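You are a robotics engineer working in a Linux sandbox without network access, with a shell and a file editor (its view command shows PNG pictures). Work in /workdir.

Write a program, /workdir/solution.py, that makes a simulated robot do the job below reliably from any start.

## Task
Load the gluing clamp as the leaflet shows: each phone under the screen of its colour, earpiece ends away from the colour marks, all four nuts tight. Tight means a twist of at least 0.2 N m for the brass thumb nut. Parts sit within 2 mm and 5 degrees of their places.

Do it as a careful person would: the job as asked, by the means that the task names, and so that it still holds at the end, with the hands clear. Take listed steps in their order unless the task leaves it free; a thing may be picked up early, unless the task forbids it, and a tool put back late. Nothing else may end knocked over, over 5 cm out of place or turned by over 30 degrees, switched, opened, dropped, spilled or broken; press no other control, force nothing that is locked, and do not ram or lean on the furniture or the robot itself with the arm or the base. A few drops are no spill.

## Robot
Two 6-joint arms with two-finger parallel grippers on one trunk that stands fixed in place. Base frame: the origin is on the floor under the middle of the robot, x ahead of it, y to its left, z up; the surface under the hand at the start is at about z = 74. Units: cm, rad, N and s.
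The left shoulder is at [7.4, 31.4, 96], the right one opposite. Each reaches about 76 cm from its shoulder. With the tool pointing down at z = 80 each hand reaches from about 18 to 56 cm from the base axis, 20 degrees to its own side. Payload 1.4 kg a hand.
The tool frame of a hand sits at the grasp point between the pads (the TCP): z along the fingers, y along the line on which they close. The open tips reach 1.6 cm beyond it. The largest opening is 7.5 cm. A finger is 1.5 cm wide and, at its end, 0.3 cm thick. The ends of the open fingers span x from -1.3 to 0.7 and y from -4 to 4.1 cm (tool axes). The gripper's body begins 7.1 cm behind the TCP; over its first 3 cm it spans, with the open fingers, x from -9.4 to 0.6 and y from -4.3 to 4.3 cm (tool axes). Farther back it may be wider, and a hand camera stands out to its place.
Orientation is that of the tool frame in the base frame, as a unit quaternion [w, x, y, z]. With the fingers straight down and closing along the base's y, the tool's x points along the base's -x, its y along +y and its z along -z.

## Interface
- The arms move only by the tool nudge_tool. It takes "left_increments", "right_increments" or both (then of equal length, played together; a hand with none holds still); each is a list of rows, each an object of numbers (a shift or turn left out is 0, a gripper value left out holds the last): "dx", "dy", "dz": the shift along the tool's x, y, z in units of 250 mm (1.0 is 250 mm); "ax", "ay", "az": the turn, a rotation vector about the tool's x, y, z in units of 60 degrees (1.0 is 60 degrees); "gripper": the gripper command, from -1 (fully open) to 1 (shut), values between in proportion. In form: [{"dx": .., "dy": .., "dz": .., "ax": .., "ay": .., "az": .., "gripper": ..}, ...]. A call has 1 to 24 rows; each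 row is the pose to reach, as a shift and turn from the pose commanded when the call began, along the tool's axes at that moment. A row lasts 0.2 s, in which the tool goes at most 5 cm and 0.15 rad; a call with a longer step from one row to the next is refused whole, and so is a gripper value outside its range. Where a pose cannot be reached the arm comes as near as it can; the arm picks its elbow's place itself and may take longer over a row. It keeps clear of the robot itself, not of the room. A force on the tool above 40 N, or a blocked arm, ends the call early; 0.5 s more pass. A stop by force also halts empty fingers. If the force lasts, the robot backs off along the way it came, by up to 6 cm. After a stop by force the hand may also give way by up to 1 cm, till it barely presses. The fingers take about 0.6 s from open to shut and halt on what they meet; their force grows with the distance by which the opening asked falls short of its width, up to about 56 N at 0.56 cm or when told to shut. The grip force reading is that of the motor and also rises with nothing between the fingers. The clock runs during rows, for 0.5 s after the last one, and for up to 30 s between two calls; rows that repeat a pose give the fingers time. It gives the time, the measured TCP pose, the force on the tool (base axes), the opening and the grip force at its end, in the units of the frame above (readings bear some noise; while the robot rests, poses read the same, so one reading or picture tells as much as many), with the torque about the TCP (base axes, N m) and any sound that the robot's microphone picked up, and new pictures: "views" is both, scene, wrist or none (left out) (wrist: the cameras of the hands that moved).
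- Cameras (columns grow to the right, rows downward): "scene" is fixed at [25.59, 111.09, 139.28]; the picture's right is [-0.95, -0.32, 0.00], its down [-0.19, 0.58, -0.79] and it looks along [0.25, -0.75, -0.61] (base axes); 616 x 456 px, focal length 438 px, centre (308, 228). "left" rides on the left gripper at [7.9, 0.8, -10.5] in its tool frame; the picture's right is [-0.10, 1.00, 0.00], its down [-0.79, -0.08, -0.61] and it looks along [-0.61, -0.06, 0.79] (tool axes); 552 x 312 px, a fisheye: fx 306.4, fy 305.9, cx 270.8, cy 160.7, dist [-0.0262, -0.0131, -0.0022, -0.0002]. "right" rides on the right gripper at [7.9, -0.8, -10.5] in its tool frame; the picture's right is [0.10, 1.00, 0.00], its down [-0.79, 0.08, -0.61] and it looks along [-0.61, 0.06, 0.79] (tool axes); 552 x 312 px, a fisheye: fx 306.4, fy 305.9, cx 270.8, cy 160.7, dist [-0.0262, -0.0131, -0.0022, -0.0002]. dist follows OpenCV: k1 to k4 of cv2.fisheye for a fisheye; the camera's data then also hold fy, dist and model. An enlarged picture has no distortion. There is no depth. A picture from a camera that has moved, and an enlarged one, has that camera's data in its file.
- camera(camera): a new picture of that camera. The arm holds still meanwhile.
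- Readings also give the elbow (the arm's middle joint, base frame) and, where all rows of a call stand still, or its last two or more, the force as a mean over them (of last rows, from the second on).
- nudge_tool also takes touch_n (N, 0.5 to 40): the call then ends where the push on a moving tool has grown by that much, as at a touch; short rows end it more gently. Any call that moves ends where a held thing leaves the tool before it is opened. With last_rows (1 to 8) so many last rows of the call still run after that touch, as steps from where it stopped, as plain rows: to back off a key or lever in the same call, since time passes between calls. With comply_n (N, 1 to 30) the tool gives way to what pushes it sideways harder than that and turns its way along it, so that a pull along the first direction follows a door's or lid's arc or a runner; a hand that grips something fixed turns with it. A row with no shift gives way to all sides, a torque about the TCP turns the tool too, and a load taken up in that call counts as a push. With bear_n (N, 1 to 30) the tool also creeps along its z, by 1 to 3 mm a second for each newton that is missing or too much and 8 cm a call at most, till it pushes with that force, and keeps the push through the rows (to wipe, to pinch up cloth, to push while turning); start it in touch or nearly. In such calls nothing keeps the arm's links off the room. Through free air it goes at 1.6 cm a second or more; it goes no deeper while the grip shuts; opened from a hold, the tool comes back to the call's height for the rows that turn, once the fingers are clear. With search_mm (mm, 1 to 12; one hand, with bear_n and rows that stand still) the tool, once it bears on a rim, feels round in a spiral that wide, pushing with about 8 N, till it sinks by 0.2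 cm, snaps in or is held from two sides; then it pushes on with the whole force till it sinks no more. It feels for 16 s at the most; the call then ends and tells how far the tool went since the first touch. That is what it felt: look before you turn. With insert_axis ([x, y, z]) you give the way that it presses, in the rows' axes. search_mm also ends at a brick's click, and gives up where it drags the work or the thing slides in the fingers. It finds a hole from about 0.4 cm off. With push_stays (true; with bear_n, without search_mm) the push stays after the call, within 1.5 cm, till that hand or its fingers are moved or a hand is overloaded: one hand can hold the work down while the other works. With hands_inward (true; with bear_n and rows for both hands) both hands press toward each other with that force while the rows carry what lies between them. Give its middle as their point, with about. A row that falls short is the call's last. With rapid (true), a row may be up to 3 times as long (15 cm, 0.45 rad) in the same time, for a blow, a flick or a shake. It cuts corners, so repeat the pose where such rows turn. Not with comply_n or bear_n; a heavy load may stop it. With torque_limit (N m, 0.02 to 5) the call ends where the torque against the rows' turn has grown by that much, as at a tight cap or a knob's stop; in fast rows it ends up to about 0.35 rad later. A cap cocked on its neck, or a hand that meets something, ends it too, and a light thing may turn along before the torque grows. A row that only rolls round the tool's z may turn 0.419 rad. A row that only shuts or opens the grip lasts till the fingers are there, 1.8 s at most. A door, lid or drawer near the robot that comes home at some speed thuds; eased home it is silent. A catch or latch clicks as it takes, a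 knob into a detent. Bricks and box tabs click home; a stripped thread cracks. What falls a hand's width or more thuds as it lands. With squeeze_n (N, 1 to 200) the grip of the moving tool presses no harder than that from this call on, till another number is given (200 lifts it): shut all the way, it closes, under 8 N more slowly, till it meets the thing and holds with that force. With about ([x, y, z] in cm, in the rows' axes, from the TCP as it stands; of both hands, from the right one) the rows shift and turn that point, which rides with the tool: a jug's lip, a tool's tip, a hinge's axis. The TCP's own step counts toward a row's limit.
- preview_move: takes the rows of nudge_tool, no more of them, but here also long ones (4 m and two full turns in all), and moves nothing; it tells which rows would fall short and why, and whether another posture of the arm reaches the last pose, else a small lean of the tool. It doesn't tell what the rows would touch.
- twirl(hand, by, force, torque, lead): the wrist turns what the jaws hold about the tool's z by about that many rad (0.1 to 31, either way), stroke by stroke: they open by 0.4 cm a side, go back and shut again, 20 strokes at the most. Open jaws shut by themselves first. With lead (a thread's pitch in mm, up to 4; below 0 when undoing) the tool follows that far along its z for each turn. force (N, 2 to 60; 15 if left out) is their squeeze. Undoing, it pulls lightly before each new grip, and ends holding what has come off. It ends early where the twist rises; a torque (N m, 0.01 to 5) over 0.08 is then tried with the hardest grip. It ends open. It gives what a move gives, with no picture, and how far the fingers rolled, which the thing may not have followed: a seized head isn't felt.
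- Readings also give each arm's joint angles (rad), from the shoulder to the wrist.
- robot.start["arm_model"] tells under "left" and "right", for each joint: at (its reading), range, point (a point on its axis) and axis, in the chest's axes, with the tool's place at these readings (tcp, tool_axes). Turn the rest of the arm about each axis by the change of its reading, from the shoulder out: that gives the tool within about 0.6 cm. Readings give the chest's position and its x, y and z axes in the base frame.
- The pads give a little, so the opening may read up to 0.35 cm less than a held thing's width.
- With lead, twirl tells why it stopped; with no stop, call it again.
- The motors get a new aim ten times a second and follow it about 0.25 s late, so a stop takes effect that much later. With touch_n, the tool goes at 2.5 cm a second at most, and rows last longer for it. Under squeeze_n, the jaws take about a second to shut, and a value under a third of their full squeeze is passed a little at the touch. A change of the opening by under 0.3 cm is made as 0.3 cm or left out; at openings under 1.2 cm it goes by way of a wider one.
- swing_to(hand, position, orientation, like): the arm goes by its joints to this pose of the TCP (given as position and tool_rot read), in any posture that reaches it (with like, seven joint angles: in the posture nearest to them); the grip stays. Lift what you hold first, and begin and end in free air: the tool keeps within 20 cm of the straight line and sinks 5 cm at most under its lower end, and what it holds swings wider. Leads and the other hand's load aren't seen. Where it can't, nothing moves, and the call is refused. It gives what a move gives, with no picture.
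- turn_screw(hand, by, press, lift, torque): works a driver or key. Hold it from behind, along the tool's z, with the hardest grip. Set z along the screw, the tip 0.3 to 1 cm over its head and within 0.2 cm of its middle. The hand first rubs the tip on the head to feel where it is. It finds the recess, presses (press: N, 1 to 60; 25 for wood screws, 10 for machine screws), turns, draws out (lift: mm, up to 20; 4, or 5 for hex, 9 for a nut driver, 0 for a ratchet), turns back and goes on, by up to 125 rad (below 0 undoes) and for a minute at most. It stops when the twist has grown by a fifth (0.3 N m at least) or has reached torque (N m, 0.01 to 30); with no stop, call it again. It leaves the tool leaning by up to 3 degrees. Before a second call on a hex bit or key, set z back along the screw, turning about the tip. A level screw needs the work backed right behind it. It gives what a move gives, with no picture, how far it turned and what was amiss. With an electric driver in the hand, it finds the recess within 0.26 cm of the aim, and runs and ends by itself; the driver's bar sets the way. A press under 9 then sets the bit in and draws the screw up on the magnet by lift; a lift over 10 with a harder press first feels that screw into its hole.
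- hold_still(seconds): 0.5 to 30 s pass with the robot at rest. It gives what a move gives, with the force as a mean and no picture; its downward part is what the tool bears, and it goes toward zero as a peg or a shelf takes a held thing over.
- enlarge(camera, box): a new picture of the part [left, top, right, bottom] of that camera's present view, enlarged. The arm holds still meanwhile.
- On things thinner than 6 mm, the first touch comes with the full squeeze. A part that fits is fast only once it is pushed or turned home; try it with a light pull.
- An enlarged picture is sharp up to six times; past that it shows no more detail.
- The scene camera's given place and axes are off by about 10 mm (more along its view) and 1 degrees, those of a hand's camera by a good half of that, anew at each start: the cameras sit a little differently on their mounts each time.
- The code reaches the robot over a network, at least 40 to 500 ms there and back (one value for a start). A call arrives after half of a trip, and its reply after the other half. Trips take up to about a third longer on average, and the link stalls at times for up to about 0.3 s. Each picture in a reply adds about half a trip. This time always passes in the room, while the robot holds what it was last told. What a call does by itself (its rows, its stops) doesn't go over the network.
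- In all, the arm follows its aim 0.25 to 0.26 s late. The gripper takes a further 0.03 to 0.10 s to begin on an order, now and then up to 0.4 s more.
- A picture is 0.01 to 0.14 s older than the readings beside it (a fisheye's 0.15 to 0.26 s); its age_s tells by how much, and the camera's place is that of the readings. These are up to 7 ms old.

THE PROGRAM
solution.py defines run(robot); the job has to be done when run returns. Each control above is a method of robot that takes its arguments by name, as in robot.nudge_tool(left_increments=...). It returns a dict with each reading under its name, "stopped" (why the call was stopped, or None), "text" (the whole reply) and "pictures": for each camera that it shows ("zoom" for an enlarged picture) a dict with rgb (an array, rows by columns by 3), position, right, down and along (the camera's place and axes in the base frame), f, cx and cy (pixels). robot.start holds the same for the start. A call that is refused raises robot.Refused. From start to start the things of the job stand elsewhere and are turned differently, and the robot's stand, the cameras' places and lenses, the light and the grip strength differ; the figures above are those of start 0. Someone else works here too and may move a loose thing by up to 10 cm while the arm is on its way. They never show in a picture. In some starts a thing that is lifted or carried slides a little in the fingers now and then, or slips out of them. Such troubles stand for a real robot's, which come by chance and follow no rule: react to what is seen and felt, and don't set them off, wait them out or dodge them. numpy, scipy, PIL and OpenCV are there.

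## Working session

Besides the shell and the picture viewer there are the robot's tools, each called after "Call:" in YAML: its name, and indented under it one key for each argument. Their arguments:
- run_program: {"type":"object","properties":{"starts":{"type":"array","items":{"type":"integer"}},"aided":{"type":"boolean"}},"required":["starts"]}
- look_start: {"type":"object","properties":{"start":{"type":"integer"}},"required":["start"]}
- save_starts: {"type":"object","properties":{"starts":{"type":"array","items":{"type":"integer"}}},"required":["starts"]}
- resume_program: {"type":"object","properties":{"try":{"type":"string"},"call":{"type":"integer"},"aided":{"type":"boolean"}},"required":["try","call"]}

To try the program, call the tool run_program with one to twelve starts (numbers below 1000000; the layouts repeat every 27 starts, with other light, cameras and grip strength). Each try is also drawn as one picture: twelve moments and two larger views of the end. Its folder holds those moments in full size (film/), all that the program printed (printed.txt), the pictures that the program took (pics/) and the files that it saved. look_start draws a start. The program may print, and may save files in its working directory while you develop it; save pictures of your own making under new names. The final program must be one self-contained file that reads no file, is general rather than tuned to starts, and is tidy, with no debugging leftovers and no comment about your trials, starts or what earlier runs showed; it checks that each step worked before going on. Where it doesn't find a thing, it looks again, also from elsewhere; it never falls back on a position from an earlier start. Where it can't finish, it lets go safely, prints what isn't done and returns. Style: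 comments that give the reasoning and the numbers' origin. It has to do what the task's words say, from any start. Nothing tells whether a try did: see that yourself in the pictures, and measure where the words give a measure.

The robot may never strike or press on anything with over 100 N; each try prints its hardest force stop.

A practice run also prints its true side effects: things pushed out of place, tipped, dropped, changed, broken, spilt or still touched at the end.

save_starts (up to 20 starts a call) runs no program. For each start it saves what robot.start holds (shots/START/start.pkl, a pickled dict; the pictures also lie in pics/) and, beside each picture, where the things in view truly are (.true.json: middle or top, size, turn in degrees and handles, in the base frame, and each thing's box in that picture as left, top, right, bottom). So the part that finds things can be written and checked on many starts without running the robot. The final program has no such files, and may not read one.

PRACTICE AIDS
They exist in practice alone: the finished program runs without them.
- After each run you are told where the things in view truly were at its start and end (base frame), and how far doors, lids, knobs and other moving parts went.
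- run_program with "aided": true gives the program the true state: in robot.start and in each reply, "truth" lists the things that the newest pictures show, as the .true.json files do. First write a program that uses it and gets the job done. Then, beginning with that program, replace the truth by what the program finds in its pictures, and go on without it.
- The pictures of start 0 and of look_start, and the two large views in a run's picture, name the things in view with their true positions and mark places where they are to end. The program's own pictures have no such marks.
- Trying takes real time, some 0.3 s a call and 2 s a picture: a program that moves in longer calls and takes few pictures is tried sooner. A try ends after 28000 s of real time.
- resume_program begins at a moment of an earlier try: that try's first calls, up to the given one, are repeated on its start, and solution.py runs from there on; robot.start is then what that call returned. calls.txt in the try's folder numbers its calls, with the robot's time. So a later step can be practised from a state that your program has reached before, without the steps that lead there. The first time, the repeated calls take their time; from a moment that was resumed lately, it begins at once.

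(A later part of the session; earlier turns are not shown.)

```bash
cd /workdir && ls && ls src dev tools runs && wc -l src/*
```

```text
__pycache__
dev
pics
runs
shots
solution.py
src
start0
tmp
tools
dev:
arm2.py
arm3.py
base.py
cam.py
common.py
e1.py
e2.py
e3.py
e4.py
e5.py
e6.py
e7.py
fit.py
geo.py
geo_bed.py
kin.py
wrap.py
x1.py
x2.py
x3.py
x4.py
x5.py

runs:
001_start0
003_start0
004_start0
005_start0
006_start0
007_start2
008_start2
009_start0
010_start0
011_start1
011_start11
011_start12
011_start3
012_start1
012_start11
012_start12
012_start3
013_start0
014_start1
014_start12
014_start3
015_start0
015_start1
015_start4

src:
10_geom.py
20_shapes.py
30_vision.py
40_kin.py
50_arm.py
60_bench.py
70_hands.py
80_nuts.py
90_job.py

tools:
build.sh
lp.py
mont.py
ov.py
plot.py
tab.py
  147 src/10_geom.py
  214 src/20_shapes.py
  222 src/30_vision.py
   60 src/40_kin.py
  248 src/50_arm.py
  263 src/60_bench.py
  264 src/70_hands.py
    6 src/80_nuts.py
  160 src/90_job.py
 1584 total
```

```bash
cd /workdir && cat src/10_geom* src/20_shapes*
```

```text
from contextlib import suppress
from functools import lru_cache

import cv2
import numpy as np
from scipy.optimize import least_squares
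from scipy.spatial import ConvexHull
from scipy.spatial.transform import Rotation

DEG = np.pi / 180
UP = np.array([0.0, 0.0, 1.0])


# ---------------------------------------------------------------- geometry

def rot(vector):
    return cv2.Rodrigues(np.array(vector, float))[0]


def rotvec(R):
    return Rotation.from_matrix(R).as_rotvec()


def pose(p=(0, 0, 0), R=np.eye(3)):
    T = np.eye(4)
    T[:3, :3], T[:3, 3] = R, p
    return T


def shift(x=0.0, y=0.0, z=0.0):
    return pose((x, y, z))


def turn(x=0.0, y=0.0, z=0.0):
    return pose(R=rot((x, y, z)))


def flat(x, y, z, yaw=0.0):
    return pose((x, y, z), rot((0, 0, yaw)))


def inv(T):
    return pose(-T[:3, :3].T @ T[:3, 3], T[:3, :3].T)


def apply(T, points):
    return np.asarray(points, float) @ T[:3, :3].T + T[:3, 3]


def gap(A, B):
    """Shift and rotation vector that take pose A to pose B, in the axes both are given in."""
    return np.r_[B[:3, 3] - A[:3, 3], rotvec(B[:3, :3] @ A[:3, :3].T)]


def moved(T, d):
    return pose(T[:3, 3] + d[:3], rot(d[3:]) @ T[:3, :3])


def heading(T):
    return np.arctan2(T[1, 0], T[0, 0])


def slope(T):
    return np.arccos(np.clip(T[2, 2], -1, 1))


def wrap(angle, period=2 * np.pi):
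    return (angle + period / 2) % period - period / 2


def norm(v):
    return np.linalg.norm(v, axis=-1)


def unit(v):
    return v / np.maximum(norm(v), 1e-12)[..., None]


def ramp(x, zero, one):
    return np.clip((x - zero) / (one - zero), 0, 1)


def grid(u0, u1, v0, v1, step):
    """Cell centres that fill a rectangle."""
    u, v = [np.linspace(a, b, 2 * max(1, round(abs(b - a) / step)) + 1)[1::2] for a, b in ((u0, u1), (v0, v1))]
    return np.stack(np.meshgrid(u, v), -1).reshape(-1, 2)


def frame(a, b, width, step):
    """Points in a band of that width outside the rectangle of half sides a and b."""
    sides = [grid(-a, a, b, b + width, step), grid(a, a + width, -b, b, step)]
    return np.vstack(sides + [-s for s in sides])


def circle(radius, n=24, centre=(0, 0)):
    t = np.arange(n) * 2 * np.pi / n
    return radius * np.c_[np.cos(t), np.sin(t)] + centre


def prism(outline, z0, z1):
    return [(u, v, z) for u, v in outline for z in (z0, z1)]


CORNERS = [(su, sv) for su in (-1, 1) for sv in (-1, 1)]


def rounded(a, b, r=0.0):
    arc = np.linspace(0, np.pi / 2, 4 if r else 1)
    return [(su * (a - r + r * np.cos(t)), sv * (b - r + r * np.sin(t))) for su, sv in CORNERS for t in arc]


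class Solid:
    """A convex body: it has an outline, and it hides what lies behind it."""

    def __init__(self, vertices, tint=None, room=np.inf):
        self.vertices, self.tint, self.room = np.array(vertices, float), tint, room
        hull = ConvexHull(self.vertices)
        self.faces = hull.equations
        self.planes = np.unique(self.faces.round(6), axis=0)
        self.edges = np.array([(tri[k - 1], tri[k - 2], f, other[k])
                               for f, (tri, other) in enumerate(zip(hull.simplices, hull.neighbors))
                               for k in range(3)
                               if other[k] > f and self.faces[f, :3] @ self.faces[other[k], :3] < 1 - 1e-6])

    def outline(self, eye):
        """Ends and outward directions of the edges between faces turned to and from the eye."""
        front = self.faces[:, :3] @ eye + self.faces[:, 3] > 0
        a, b, f, g = self.edges[front[self.edges[:, 2]] != front[self.edges[:, 3]]].T
        return self.vertices[a], self.vertices[b], self.faces[f, :3] + self.faces[g, :3]

    def creases(self, eye):
        """The same for the square edges between two faces that are both turned to the eye."""
        front = self.faces[:, :3] @ eye + self.faces[:, 3] > 0.5
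        f, g = self.edges[:, 2:].T
        a, b, f, g = self.edges[front[f] & front[g] & ((self.faces[f] * self.faces[g])[:, :3].sum(1) < 0.1)].T
        return self.vertices[a], self.vertices[b], self.faces[f, :3] - self.faces[g, :3]

    def hides(self, eye, points, margin, far=1.0):
        """Whether the sight lines to the points, up to `far` times their length, pass through."""
        start = self.planes[:, :3] @ eye + self.planes[:, 3] - margin
        rate = (points - eye) @ self.planes[:, :3].T
        t = -start / np.where(np.abs(rate) < 1e-9, 1e-9, rate)
        return np.where(rate < 0, t, 0).max(1).clip(0) < np.minimum(np.where(rate < 0, 99, t).min(1), far)

    def clearance(self, points):
        """A lower bound of each point's distance; below 0 inside."""
        return (points @ self.planes[:, :3].T + self.planes[:, 3]).max(1)


# ---------------------------------------------------------------- the parts

class Shape:
    """What a thing looks like. Its origin is the middle of its top face, u runs along it, w up."""

    def __init__(self, name, half, thick, period=2 * np.pi):
        self.name, self.half, self.thick, self.period = name, np.array(half), thick, period
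        self.kind = name.split()[-1]
        # Height of the top face over the table as laid out: the mat is 0.4 thick, a screen's stand 0.85.
        self.top = thick + (1.25 if self.kind == 'screen' else 0.4)
        self.solids, self.lines, self.patches = [], [], []
        a, b = half
        skin = circle(a, 16) if period == 0 else np.vstack([frame(a - 0.1, b - 0.1, 0.2, 0.5), grid(-a, a, -b, b, 1.0)])
        self.skin = np.c_[skin, np.zeros(len(skin))]

    def solid(self, vertices, tint=None, room=np.inf):
        """`room` is how far an edge is from the next one that it could be taken for."""
        self.solids.append(Solid(vertices, tint, room))

    def line(self, a, b, outward, tint, room=np.inf):
        """A printed edge, with more of the tint on its inner side."""
        self.lines.append((np.array(a, float), np.array(b, float), np.array(outward, float), tint, room))

    def rectangle(self, u0, u1, v0, v1, tint, room=np.inf, trim=0.1, w=0.02):
        for u, out in ((u0, -1), (u1, 1)):
            self.line((u, v0 + trim, w), (u, v1 - trim, w), (out, 0, 0), tint, room)
        for v, out in ((v0, -1), (v1, 1)):
            self.line((u0 + trim, v, w), (u1 - trim, v, w), (0, out, 0), tint, room)

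    def ring(self, centre, radius, tint, room=np.inf, w=0.0):
        for d in circle(1, 12):
            middle, side = np.r_[centre + radius * d, w], 0.24 * radius * np.array([-d[1], d[0], 0])
            self.line(middle - side, middle + side, (*d, 0), tint, room)

    def patch(self, colour, weight, points):
        """Points that show the colour class, or with a weight below 0 do not."""
        self.patches.append((colour, weight, np.c_[points, np.zeros(len(points))]))

    def edge_points(self, eye, step, blur):
        """Points along the edges that the eye sees, with direction, outward direction and tint."""
        edges = [(*line[:4], -1) for line in self.lines if line[4] > blur]
        for i, solid in enumerate(self.solids):
            if solid.tint and solid.room > blur:
                edges += [(*edge, solid.tint, i) for edge in zip(*solid.outline(eye))]
        if self.kind in ('pad', 'platen') and blur < 0.2:
            edges += [(*edge, 'any', 0) for edge in zip(*self.solids[0].creases(eye))]
        a, b, out, tint, owner = map(np.array, zip(*edges))
        count = np.floor(norm(b - a) / step + 0.7).astype(int)
        e = np.repeat(np.arange(len(a)), count)
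        t = (np.arange(len(e)) - np.repeat(np.cumsum(count) - count, count) + 0.5) / count[e]
        points, keep = a[e] + t[:, None] * (b - a)[e], np.ones(len(e), bool)
        # An outline in front of another solid of the same thing has no contrast, so it goes too.
        far = np.where(owner[e] < 0, 0.985, 9.0)
        for i, solid in enumerate(self.solids):
            keep &= ~solid.hides(eye, points, 0.02, far) | (owner[e] == i)
        e = e[keep]
        return points[keep], unit(b - a)[e], out[e], tint[e]


# All sizes below are in cm and were measured in enlarged pictures of the parts.
COLOURS = ('white', 'gold', 'blue')
PHONE_HALF = {'white': (5.8, 2.8), 'gold': (6.2, 2.95), 'blue': (6.6, 3.1)}
NEST_V = {'white': 8.4, 'gold': 0.0, 'blue': -8.4}
STUD_U, STUD_V, STUD_TOP = 3.6, 13.3, 5.1
FACE = 0.35  # tool x of the fingers' side that faces the camera; the tip ends 1.3 behind it
RIM_TINT = {'white': 'light', 'gold': 'gold', 'blue': 'blue'}


def own_colour(shape, colour, points, weight):
    for other, cast in (('gold', 'warm'), ('blue', 'cool')):
        shape.patch(cast, weight if other == colour else -0.6 * weight, points)


def make_phone(colour):
    """u points to the earpiece end, which has the large board with the white chip."""
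    a, b = PHONE_HALF[colour]
    shape = Shape(colour + ' phone', (a, b), 0.62)
    shape.solid(prism(rounded(a, b), -0.62, 0), RIM_TINT[colour], 0.25)
    lip = [(0, 0), (0.15, 0), (0.08, 0.22), (0, 0.22)]
    for su, sv in CORNERS:
        shape.solid([(su * (a - d), sv * (b - s), z) for d, z in lip for s in (0, 1.73)], RIM_TINT[colour], 0.12)
        shape.solid([(su * (a - s), sv * (b - d), z) for d, z in lip for s in (0, 1.73)], RIM_TINT[colour], 0.12)
    # The print scales with the phone: battery, flex strip, large board, small board and chip.
    battery, strip, large, small, chip = np.array([
        (-0.694, 0.387, -0.370, 0.773), (-0.755, 0.425, -0.701, -0.479), (0.464, 0.869, -0.775, 0.774),
        (-0.888, -0.760, -0.739, 0.738), (0.539, 0.795, 0.087, 0.669)]) * (a, a, b, b)
    for box, tint in ((battery, 'dark'), (strip, 'gold'), (large, 'dark'), (small, 'dark'), (chip, 'light')):
        shape.rectangle(*box, tint)
    for inset, tint in ((0.242, 'dark'), (0.436, 'light')):
        shape.rectangle(inset - a, a - inset, inset - b, b - inset, tint, 0.19, 0.2)
    shape.patch('black', 1.0, grid(*battery, 0.3))
    shape.patch('black', -0.4, grid(*chip, 0.3))
    shape.patch('black', -0.3, grid(*strip, 0.3))
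    shape.patch('black', -0.3, frame(a + 0.2, b + 0.2, 0.5, 0.3))
    shape.patch('gold', 1.0, grid(*strip, 0.3))
    shape.patch('gold', -1.0, grid(*battery, 0.3))
    own_colour(shape, colour, frame(a - 0.2, b - 0.2, 0.16, 0.3), 0.8)
    return shape


def make_screen(colour):
    """u points to the earpiece slot; the other end has the round button."""
    a, b = np.array(PHONE_HALF[colour]) - 0.2
    shape = Shape(colour + ' screen', (a, b), 0.3)
    shape.solid(prism(rounded(a, b), -0.3, 0), 'any', 0.27)
    display = (-0.7445 * a, 0.778 * a, -0.899 * b, 0.899 * b)
    shape.rectangle(*display, 'dark')
    shape.rectangle(0.873 * a, 0.899 * a, -0.24 * b, 0.24 * b, 'dark', 0.3, 0.03)
    shape.ring((-0.879 * a, 0), 0.165 * b, 'any', 0.3, 0.02)
    bezel = np.vstack([grid(s * 0.8 * a, s * 0.98 * a, -0.95 * b, 0.95 * b, 0.3) for s in (-1, 1)])
    shape.patch('black', 1.0, grid(*display, 0.3))
    shape.patch('black', -0.7, bezel)
    shape.patch('black', -0.3, frame(a, b, 0.5, 0.3))
    own_colour(shape, colour, bezel, 0.7)
    shape.patch('mat', -0.5, bezel)
    return shape


def make_slab(name, a, b, thick, corner, colour, tint):
    shape = Shape(name, (a, b), thick, np.pi)
    shape.solid(prism(rounded(a, b, corner), -thick, 0), tint)
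    shape.patch(colour, 0.5, grid(-a, a, -b, b, 0.3))
    shape.patch(colour, 0.5, frame(a - 0.8, b - 0.8, 0.6, 0.3))
    shape.patch(colour, -1.0, frame(a + 0.3, b + 0.3, 0.7, 0.3))
    return shape


def make_pad(width=5.2):
    """In a grip the foam narrows, along its whole length, to the fingers' opening."""
    return make_slab('pad', 5.6, width / 2, 0.8, 0.4, 'orange', 'orange')


def make_bar():
    shape = make_slab('bar', 14.5, 1.1, 1.0, 0.25, 'red', 'red')
    for end in (-1, 1):
        shape.ring((end * STUD_V, 0), 0.475, 'any', 0.4)
        shape.patch('red', -0.3, grid(end * 14.9, end * 15.9, -1.1, 1.1, 0.3))
        shape.patch('red', 0.3, grid(end * 11.5, end * 14.3, -0.9, 0.9, 0.3))
    return shape


def make_nut():
    shape = Shape('nut', (1.3, 1.3), 1.4, 0)
    shape.solid(prism(circle(1.3), -0.9, 0), 'brass')
    shape.solid(prism(circle(0.8), -1.4, -0.9))
    shape.ring((0, 0), 0.42, 'any', 0.4)
    shape.patch('brass', 1.0, np.vstack([circle(r) for r in (0.65, 0.9, 1.15)]))
    shape.patch('brass', -1.0, np.vstack([circle(r) for r in (2.0, 2.3)]))
    return shape


def make_bed():
    """u points away from the colour marks."""
    shape = Shape('bed', (8.25, 14.5), 1.4)
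    shape.rectangle(-8.25, 8.25, -14.5, 14.5, 'steel', 0.6, 0.8, 0)
    stop = [(0, 0), (0.5, 0), (0.5, 0.4), (0.15, 0.4), (0, 0.25)]
    stops, around = [], []
    for colour, v in NEST_V.items():
        a, b = np.array(PHONE_HALF[colour]) + 0.04
        for su, sv in CORNERS:
            shape.solid([(su * (a + d), v + sv * (b + s), z) for d, z in stop for s in (-1.3, 0.5)], 'dark')
            shape.solid([(su * (a + s), v + sv * (b + d), z) for d, z in stop for s in (-1.3, 0)], 'dark')
            stops += [(su * (a + 0.25), v + sv * (b - s)) for s in (-0.25, 0.2, 0.6, 1.0)]
            stops += [(su * (a - s), v + sv * (b + 0.25)) for s in (0.2, 0.6, 1.0)]
            around += [(su * (a + 0.3), v + sv * (b - 2.0)), (su * (a - 2.1), v + sv * (b + 0.7))]
        shape.rectangle(-8.1, -7.5, v - 1.4, v + 1.4, RIM_TINT[colour], trim=0.05, w=0)
        if colour != 'white':
            shape.patch(colour, 0.3, grid(-8.0, -7.6, v - 1.2, v + 1.2, 0.3))
            shape.patch(colour, -0.3, grid(7.6, 8.0, v - 1.2, v + 1.2, 0.3))
    for su, sv in CORNERS:
        centre = (su * STUD_U, sv * STUD_V)
        shape.solid(prism(circle(0.4, 24, centre), 0, STUD_TOP - 0.24)
                    + [(*p, STUD_TOP) for p in circle(0.23, 24, centre)], 'any')
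        shape.skin = np.vstack([shape.skin] + [(*p, w) for p in circle(0.4, 8, centre) for w in (1, 2, 3, 4, STUD_TOP)])
    shape.skin = np.vstack([shape.skin, np.c_[stops, np.full(len(stops), 0.4)]])
    shape.patch('dim', 1.0, stops)
    shape.patch('dim', -1.0, around)
    shape.patch('mat', -0.4, frame(7.0, 12.8, 1.0, 0.5))
    shape.patch('mat', 0.4, grid(-10.5, -9.0, -14, 14, 0.5))
    return shape


def make_fingers(opening):
    """Both fingers in the tool frame: bodies that hide and collide, and the outline of the tips."""
    shape = Shape('fingers', (0, 0), 0)
    for side in (-1, 1):
        def at(x, y, z):
            return np.array((FACE + x, side * (opening / 2 + y), z))
        near, outer, far = at(0, 0, 1.6), at(0, 0.283, 1.6), at(-1.29, -0.02, 1.45)
        for a, b, out in ((near, outer, (0, 0, 1)), (near, far, (0, -side, 0)),
                          (far, at(-3.9, 0.11, -1.5), (0, -side, 0)), (outer, at(0, 0.6, -0.2), (0, side, 0))):
            shape.line(a + 0.08 * (b - a), b - 0.08 * (b - a), out, 'dark')
    return shape


@lru_cache(64)
def finger_bodies(opening):
    tip = [(0, 0, 1.6), (0, 0.3, 1.6), (-1.3, 0, 1.5), (-1.3, 0.3, 1.5)]
    neck = [(0, 0, -0.5), (0, 0.7, -0.5), (-3.1, 0, -0.5), (-3.1, 0.5, -0.5)]
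    root = [(0, 0, -7), (0, 3.3, -7), (-8.7, 0, -7), (-8.7, 1.5, -7)]
    bodies = [Solid([(FACE + x, side * (opening / 2 + y), z) for x, y, z in part])
              for side in (-1, 1) for part in (tip + neck, neck + root)]
    return bodies + [Solid(prism([(0.6, -9), (0.6, 9), (-9.4, -9), (-9.4, 9)], -12, -6.3))]


CAMERA_BODY = Solid(prism([(x, y) for x in (6.5, 12) for y in (-2.5, 2.5)], -14, -9))
PHONE = {colour: make_phone(colour) for colour in COLOURS}
SCREEN = {colour: make_screen(colour) for colour in COLOURS}
PLATEN = make_slab('platen', 5.7, 2.75, 0.8, 0.27, 'black', 'black')
PAD, BAR, NUT, BED = make_pad(), make_bar(), make_nut(), make_bed()
STAND = prism(grid(-4, 4, -1.8, 1.8, 0.6), -0.3, -0.7)  # points of a screen's stand, in the screen's frame
COUNT = {**dict.fromkeys([*PHONE.values(), *SCREEN.values()], 1), PAD: 3, PLATEN: 3, BAR: 2, NUT: 4}
```

```bash
cd /workdir && cat src/30_vision* src/40_kin*
```

```text
# ---------------------------------------------------------------- seeing

def luminance(c):
    return c @ np.array([0.3, 0.5, 0.2], np.float32)


# How much of a tint a colour has; an edge of that tint has more of it inside than outside.
TINTS = {
    'dark': lambda c: -luminance(c),
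    'light': luminance,
    'black': lambda c: 0.5 * c.min(-1) - 1.5 * c.max(-1),
    'blue': lambda c: c[..., 2] - c[..., 0],
    'gold': lambda c: c[..., 0] - c[..., 2],
    'red': lambda c: c[..., 0] - c[..., 1],
    'orange': lambda c: np.minimum(c[..., 0] - c[..., 1], 3 * (c[..., 1] - c[..., 2])),
    'steel': lambda c: 2 * (c[..., 2] - c[..., 1]) + 0.5 * np.minimum(c[..., 1] - c[..., 0], 0),
    'brass': lambda c: np.minimum(c[..., 0], c[..., 1]) * 1.5 - c[..., 2] * 1.2,
}


def mat_colour(pictures):
    """The mat is the greenest of the large, bright, pale areas; it serves as the white balance."""
    c = np.vstack([p.rgb[::3, ::3].reshape(-1, 3) for p in pictures]).astype(float) + 1
    c = c[(c[:, 1] > 80) & (c.min(1) > 0.65 * c.max(1))]
    green = c[:, 1] / c[:, ::2].max(1)
    low, high = np.percentile(green, (70, 95))
    return np.median(c[(green >= low) & (green <= high)], axis=0)


def colour_classes(rgb, mat):
    """Soft memberships, 0 to 1, by hue, saturation and brightness beside the mat's."""
    balanced = (rgb * (np.array([0.89, 1.0, 0.89]) / mat)).astype(np.float32)
    hue, sat, value = cv2.split(cv2.cvtColor(balanced, cv2.COLOR_RGB2HSV))

    def hues(low, high, soft=5):
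        return ramp(np.abs(wrap(hue - (low + high) / 2, 360)), (high - low + soft) / 2, (high - low - soft) / 2)
    lit = ramp(value, 0.12, 0.22)
    # Blur thins a phone's rim, but leaves it a cast of over 0.11 where it is gold or blue.
    cast = (balanced[..., 2] - balanced[..., 0]) / (balanced[..., 2] + balanced[..., 0] + 0.02)
    return {
        'warm': ramp(cast, -0.04, -0.1),
        'cool': ramp(cast, 0.05, 0.11),
        'black': ramp(value, 0.52, 0.34) * ramp(sat * value, 0.24, 0.14),
        'dim': ramp(value / cv2.blur(value, (21, 21)).clip(0.05), 0.9, 0.65),
        'mat': ramp(balanced[..., 1] / balanced[..., ::2].mean(2).clip(0.01), 1.04, 1.09) * ramp(sat, 0.45, 0.3) * lit,
        'red': hues(-25, 5) * ramp(sat, 0.2, 0.35) * lit,
        'orange': hues(6, 25) * ramp(sat, 0.4, 0.55) * lit,
        'gold': hues(21, 60) * ramp(sat, 0.22, 0.38) * lit,
        'blue': hues(195, 245) * ramp(sat, 0.35, 0.5) * lit,
        'brass': np.maximum(hues(30, 72) * ramp(sat, 0.25, 0.4) * lit, ramp(value, 1.35, 1.5)),
    }


class Sighting:
    """A fitted pose with its covariance, and the share and number of edge points that agree."""

    def __init__(self, T, spread, share=0.0, count=0):
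        self.T, self.spread, self.share, self.count = T, spread, share, count
        self.colour = self.cover = self.merit = 0.0


class Picture:
    """A hand camera's picture. T is the camera's pose; `hand` lists (solid, pose) in the way."""

    def __init__(self, data, T=np.eye(4), mat=None, hand=()):
        self.rgb, self.T, self.mat, self.hand = np.asarray(data['rgb']), T, mat, list(hand)
        self.f = np.array([data['f'], data.get('fy') or data['f']], float)
        self.centre = np.array([data['cx'], data['cy']], float)
        self.lens = np.r_[data['dist'][::-1], 1] if data.get('model') == 'fisheye' else None
        self.smooth = cv2.GaussianBlur(self.rgb.astype(np.float32), (0, 0), 0.7)

    def pixel(self, points):
        X = apply(inv(self.T), points)
        if self.lens is None:
            return X[..., :2] / np.maximum(X[..., 2:], 1e-3) * self.f + self.centre
        r = np.maximum(norm(X[..., :2]), 1e-9)
        angle = np.minimum(np.arctan2(r, X[..., 2]), 1.4)
        return X[..., :2] * (angle * np.polyval(self.lens, angle ** 2) / r)[..., None] * self.f + self.centre

    def ray(self, pixels):
        d = (pixels - self.centre) / self.f
        if self.lens is not None:
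            angle = r = np.maximum(norm(d), 1e-9)
            for _ in range(10):
                angle = r / np.polyval(self.lens, angle ** 2)
            d = d * (np.tan(angle) / r)[..., None]
        return unit(np.c_[d, np.ones(len(d))]) @ self.T[:3, :3].T

    def ground(self, pixel, z):
        eye, ray = self.T[:3, 3], self.ray(np.array([pixel], float))[0]
        return eye + ray * (z - eye[2]) / min(ray[2], -0.3)

    def colours(self, pixels):
        """Pixel i covers i to i + 1 in the cameras' data, hence the half."""
        at = (pixels - 0.5).astype(np.float32)
        return cv2.remap(self.smooth, at[..., 0], at[..., 1], cv2.INTER_CUBIC, borderMode=cv2.BORDER_REPLICATE)

    def shows(self, points, others=()):
        pixels = self.pixel(points)
        seen = (pixels > 3).all(1) & (pixels < np.array(self.rgb.shape[1::-1]) - 4).all(1)
        for bodies, margin in ((self.hand, 0.15), (others, 0.06)):
            for solid, T in bodies:
                back = inv(T)
                seen[seen] = ~solid.hides(apply(back, self.T[:3, 3]), apply(back, points[seen]), margin, 0.99)
        return seen

    def edges(self, shape, T, reach, others):
        """For each model edge point, the sight line to the best edge within `reach` rad across it."""
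        eye = self.T[:3, 3]
        distance = norm(T[:3, 3] - eye)
        step = np.clip(min(6 * distance / self.f[0], 0.1 * shape.half[0]), 0.08, 0.3)
        blur = distance * max(3 / self.f[0], 1.5 * reach)
        points, along, out, tint = shape.edge_points(apply(inv(T), eye), step, blur)
        seen = self.shows(apply(T, points), others)
        if seen.sum() < 8:
            return None
        points, along, out, tint = points[seen], along[seen], out[seen], tint[seen]
        X, d = apply(T, points), along @ T[:3, :3].T
        across = unit(np.cross(X - eye, d))
        across *= np.sign((across * (out @ T[:3, :3].T)).sum(1))[:, None]
        at = self.pixel(X)
        tangent = unit(self.pixel(X + 1e-3 * d) - at)
        normal = tangent[:, ::-1] * (-1, 1)
        gain = ((self.pixel(X + 1e-4 * norm(X - eye)[:, None] * across) - at) * normal).sum(1) / 1e-4
        normal *= np.sign(gain)[:, None]
        width = np.clip(reach * np.median(np.abs(gain)), 2, 45)
        offsets = np.arange(-int(width) - 3, int(width) + 4.0)
        profile = np.mean([self.colours((at + s * tangent)[:, None] + offsets[:, None] * normal[:, None])
                           for s in (-1.2, 0, 1.2)], axis=0)
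        change = norm(profile[:, 2:] - profile[:, :-2])
        contrast = change.copy()
        for name in set(tint) - {'any'}:
            amount = TINTS[name](profile[tint == name])
            contrast[tint == name] = amount[:, :-2] - amount[:, 2:]
        contrast, middle, offsets = contrast[:, 1:-1], change[:, 1:-1], offsets[2:-2]
        # An edge is a peak of colour change with the right sense, above the grain of 4 grey levels.
        peak = (middle >= change[:, :-2]) & (middle > change[:, 2:]) & (contrast > np.maximum(4, 0.2 * middle))
        merit = peak * np.sqrt(np.abs(contrast)) * np.exp(-0.5 * (offsets / width) ** 2)
        i, j = np.arange(len(at)), merit.argmax(1)
        a, b, c = change[i, j], change[i, j + 1], change[i, j + 2]
        offset = offsets[j] + np.clip(0.5 * (a - c) / np.minimum(a - 2 * b + c, -1e-6), -0.5, 0.5)
        weight = (merit[i, j] > 0) * np.clip(contrast[i, j] / 15, 0, 1)
        return points, along, self.ray(at + offset[:, None] * normal), np.abs(gain), weight

    def colour_score(self, shape, T, others):
        """Agreement of the patches with their colour classes, -1 to 1, and the share of them in view."""
        total, weights, cover = 0.0, 1e-9, []
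        for colour, weight, points in shape.patches:
            points = apply(T, points)
            seen = self.shows(points, others)
            cover.append(seen.mean())
            if seen.any() and colour != 'dim':
                member = colour_classes(self.colours(self.pixel(points[seen])[None]), self.mat)[colour]
                total += weight * seen.mean() * (2 * member.mean() - 1)
                weights += abs(weight) * seen.mean()
        return total / weights, np.mean(cover)

    def sight(self, shape, T, reach, trust, others=()):
        found = fit([self], shape, T, reach, trust, others)
        found.colour, found.cover = self.colour_score(shape, found.T, others)
        found.merit = (found.share + found.colour) / 2
        return found

    def candidates(self, shape, plane, radius, most, others=(), yaws=None):
        """Poses in a plane where the shape's colour patches match best, best first."""
        cell, size = 0.3, norm(shape.half) + 1.7
        k, n = int(size / cell) + 1, int((radius + size) / cell) + 1
        axis = np.arange(-n, n + 1) * cell
        points = apply(plane, np.stack(np.meshgrid(axis, axis, 0), -1).reshape(-1, 3))
        seen = self.shows(points, others).reshape(len(axis), -1)
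        classes = colour_classes(self.colours(self.pixel(points).reshape(len(axis), -1, 2)), self.mat)
        maps = {colour: ((2 * classes[colour] - 1) * seen).astype(np.float32) for colour, _, _ in shape.patches}
        if yaws is None:
            # Steps that move the far corner by about 0.6 cm.
            yaws = np.linspace(0, shape.period, int(shape.period * size / 0.7) + 1, endpoint=False)
        scores = np.zeros((len(yaws), 2 * (n - k) + 1, 2 * (n - k) + 1), np.float32)
        for score, yaw in zip(scores, yaws):
            kernels = {colour: np.zeros((2 * k + 1, 2 * k + 1), np.float32) for colour in maps}
            for colour, weight, spots in shape.patches:
                column, row = (np.round(apply(turn(z=yaw), spots)[:, :2] / cell).astype(int) + k).T
                np.add.at(kernels[colour], (row, column), weight / len(spots))
            for colour in maps:
                score += cv2.matchTemplate(maps[colour], kernels[colour], cv2.TM_CCORR)
        best, which = scores.max(0) / sum(abs(w) for _, w, _ in shape.patches), scores.argmax(0)
        found = []
        while len(found) < most and best.max() > 0.3:
            row, column = map(int, np.unravel_index(best.argmax(), best.shape))
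            found.append(plane @ flat(axis[column + k], axis[row + k], 0, yaws[which[row, column]]))
            cv2.circle(best, (column, row), int(min(2.5, 1.6 * shape.half.min()) / cell), -1, -1)
        return found


def fit(pictures, shape, T, reach, trust, others=()):
    """Moves the pose T till the shape's edges lie on those in the pictures.

    `reach` is how far off they may be at first, in cm. `trust` is the guess's spread: sideways and
    in height in cm, in slope and in heading in rad.
    """
    guess, prior = T, np.diag(np.repeat(trust, (2, 1, 2, 1)) ** -2.0)
    angle = reach / norm(T[:3, 3] - pictures[0].T[:3, 3])
    while True:
        found = [(p, p.edges(shape, T, angle, others)) for p in pictures]
        found = [(np.tile(p.T[:3, 3], (len(e[0]), 1)), *e) for p, e in found if e]
        if not found:
            return Sighting(guess, np.linalg.inv(prior))
        eye, points, along, rays, gain, weight = map(np.concatenate, zip(*found))
        for i in range(6):
            X = apply(T, points)
            normal = unit(np.cross(rays, along @ T[:3, :3].T)) * (gain / norm(X - eye))[:, None]
            error = (normal * (X - eye)).sum(1)
            J = np.c_[normal, np.cross(X - T[:3, 3], normal)]
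            # Points that disagree lose their say as the limit, in pixels, shrinks.
            limit = np.maximum(0.6 * 0.7 ** i * angle * gain, 0.6)
            w = weight / (1 + (error / limit) ** 2) ** 2 / (2 * limit) ** 2
            spread = np.linalg.inv(J.T @ (J * w[:, None]) + prior)
            T = moved(T, -spread @ (J.T @ (w * error) + prior @ gap(guess, T)))
        if angle < 0.005:
            good = (weight > 0) & (np.abs(error) < np.maximum(1.0, 0.025 * gain / norm(X - eye)))
            return Sighting(T, spread, good.mean(), good.sum())
        angle /= 2


# ---------------------------------------------------------------- the arms

def camera_pose(data):
    return pose(data['position'], rot(rotvec(np.array([data['right'], data['down'], data['along']]).T)))


class Chain:
    """An arm's kinematics: a swivel, three pitch joints in one plane, a wrist yaw and a roll."""

    def __init__(self, start, side):
        model = start['arm_model'][side]
        self.used = [i for i, axis in enumerate(model['axis']) if norm(np.array(axis)) > 0.5]
        # One arm counts its swivel, wrist yaw and roll the other way round.
        mirror = -np.sign(model['axis'][0][2])
        self.sense = np.array([mirror, 1, 1, 1, mirror, mirror])
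        q, points = self.angles(model['at']), np.array(model['point'])[self.used] + start['chest position']
        self.low, self.high = np.sort([self.angles(end) for end in np.array(model['range']).T], axis=0)
        self.base = points[0] * (1, 1, 0)
        R = self.axes(q)
        # The wrist centre is where the roll axis meets that of the wrist yaw.
        points[4] = points[5] + R[:, 2] * ((points[4] - points[5]) @ R[:, 2])
        plane = apply(turn(z=q[0]), points[1:5] - self.base) @ (1j, 0, 1)
        # In the arm's plane, as complex numbers (up + i outward), each link at pitch 0.
        self.shoulder, self.links = plane[0], np.diff(plane) / np.exp(1j * np.cumsum(q[1:4]))
        self.hand = (np.array(model['tcp']) + start['chest position'] - points[4]) @ R * (1, 0, 1)

    def angles(self, reading):
        middle = np.array([0, 0, 0, 0, np.pi / 2, 0])
        return middle + self.sense * (np.array(reading)[self.used] - middle)

    @staticmethod
    def axes(q):
        return rot((0, 0, -q[0])) @ rot((0, q[1:4].sum(), 0)) @ rot((np.pi / 2 - q[4], 0, 0)) @ rot((0, 0, -q[5]))

    def pivots(self, q):
        return self.shoulder + np.r_[0, np.cumsum(self.links * np.exp(1j * np.cumsum(q[1:4])))]

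    def forward(self, q):
        wrist, R = self.pivots(q)[-1], self.axes(q)
        return pose(self.base + (wrist.imag * np.cos(q[0]), -wrist.imag * np.sin(q[0]), wrist.real) + R @ self.hand, R)

    def inverse(self, T):
        """The joint angles with the elbow up; too far a pose gives a straight elbow."""
        x, y, z = T[:3, 3] - T[:3, :3] @ self.hand - self.base
        swivel = -np.arctan2(y, x)
        R = rot((0, 0, swivel)) @ T[:3, :3]
        pitch = np.pi + np.arctan2(-R[0, 2], -R[2, 2])
        yaw, roll = np.pi / 2 + np.arcsin(R[1, 2]), -np.arctan2(R[1, 0], R[1, 1])
        span = z + 1j * np.hypot(x, y) - self.shoulder - self.links[2] * np.exp(1j * pitch)
        a, b = np.abs(self.links[:2])
        bend = np.arccos(np.clip((abs(span) ** 2 - a * a - b * b) / (2 * a * b), -1, 1))
        elbow = bend - np.angle(self.links[1] / self.links[0])
        shoulder = np.angle(span / (self.links[0] + self.links[1] * np.exp(1j * elbow)))
        return np.array([swivel, shoulder, elbow, pitch - shoulder - elbow, yaw, roll])

    def jacobian(self, q):
        T = self.forward(q)
        return np.array([gap(T, self.forward(q + d)) for d in 1e-4 * np.eye(6)]).T / 1e-4
```

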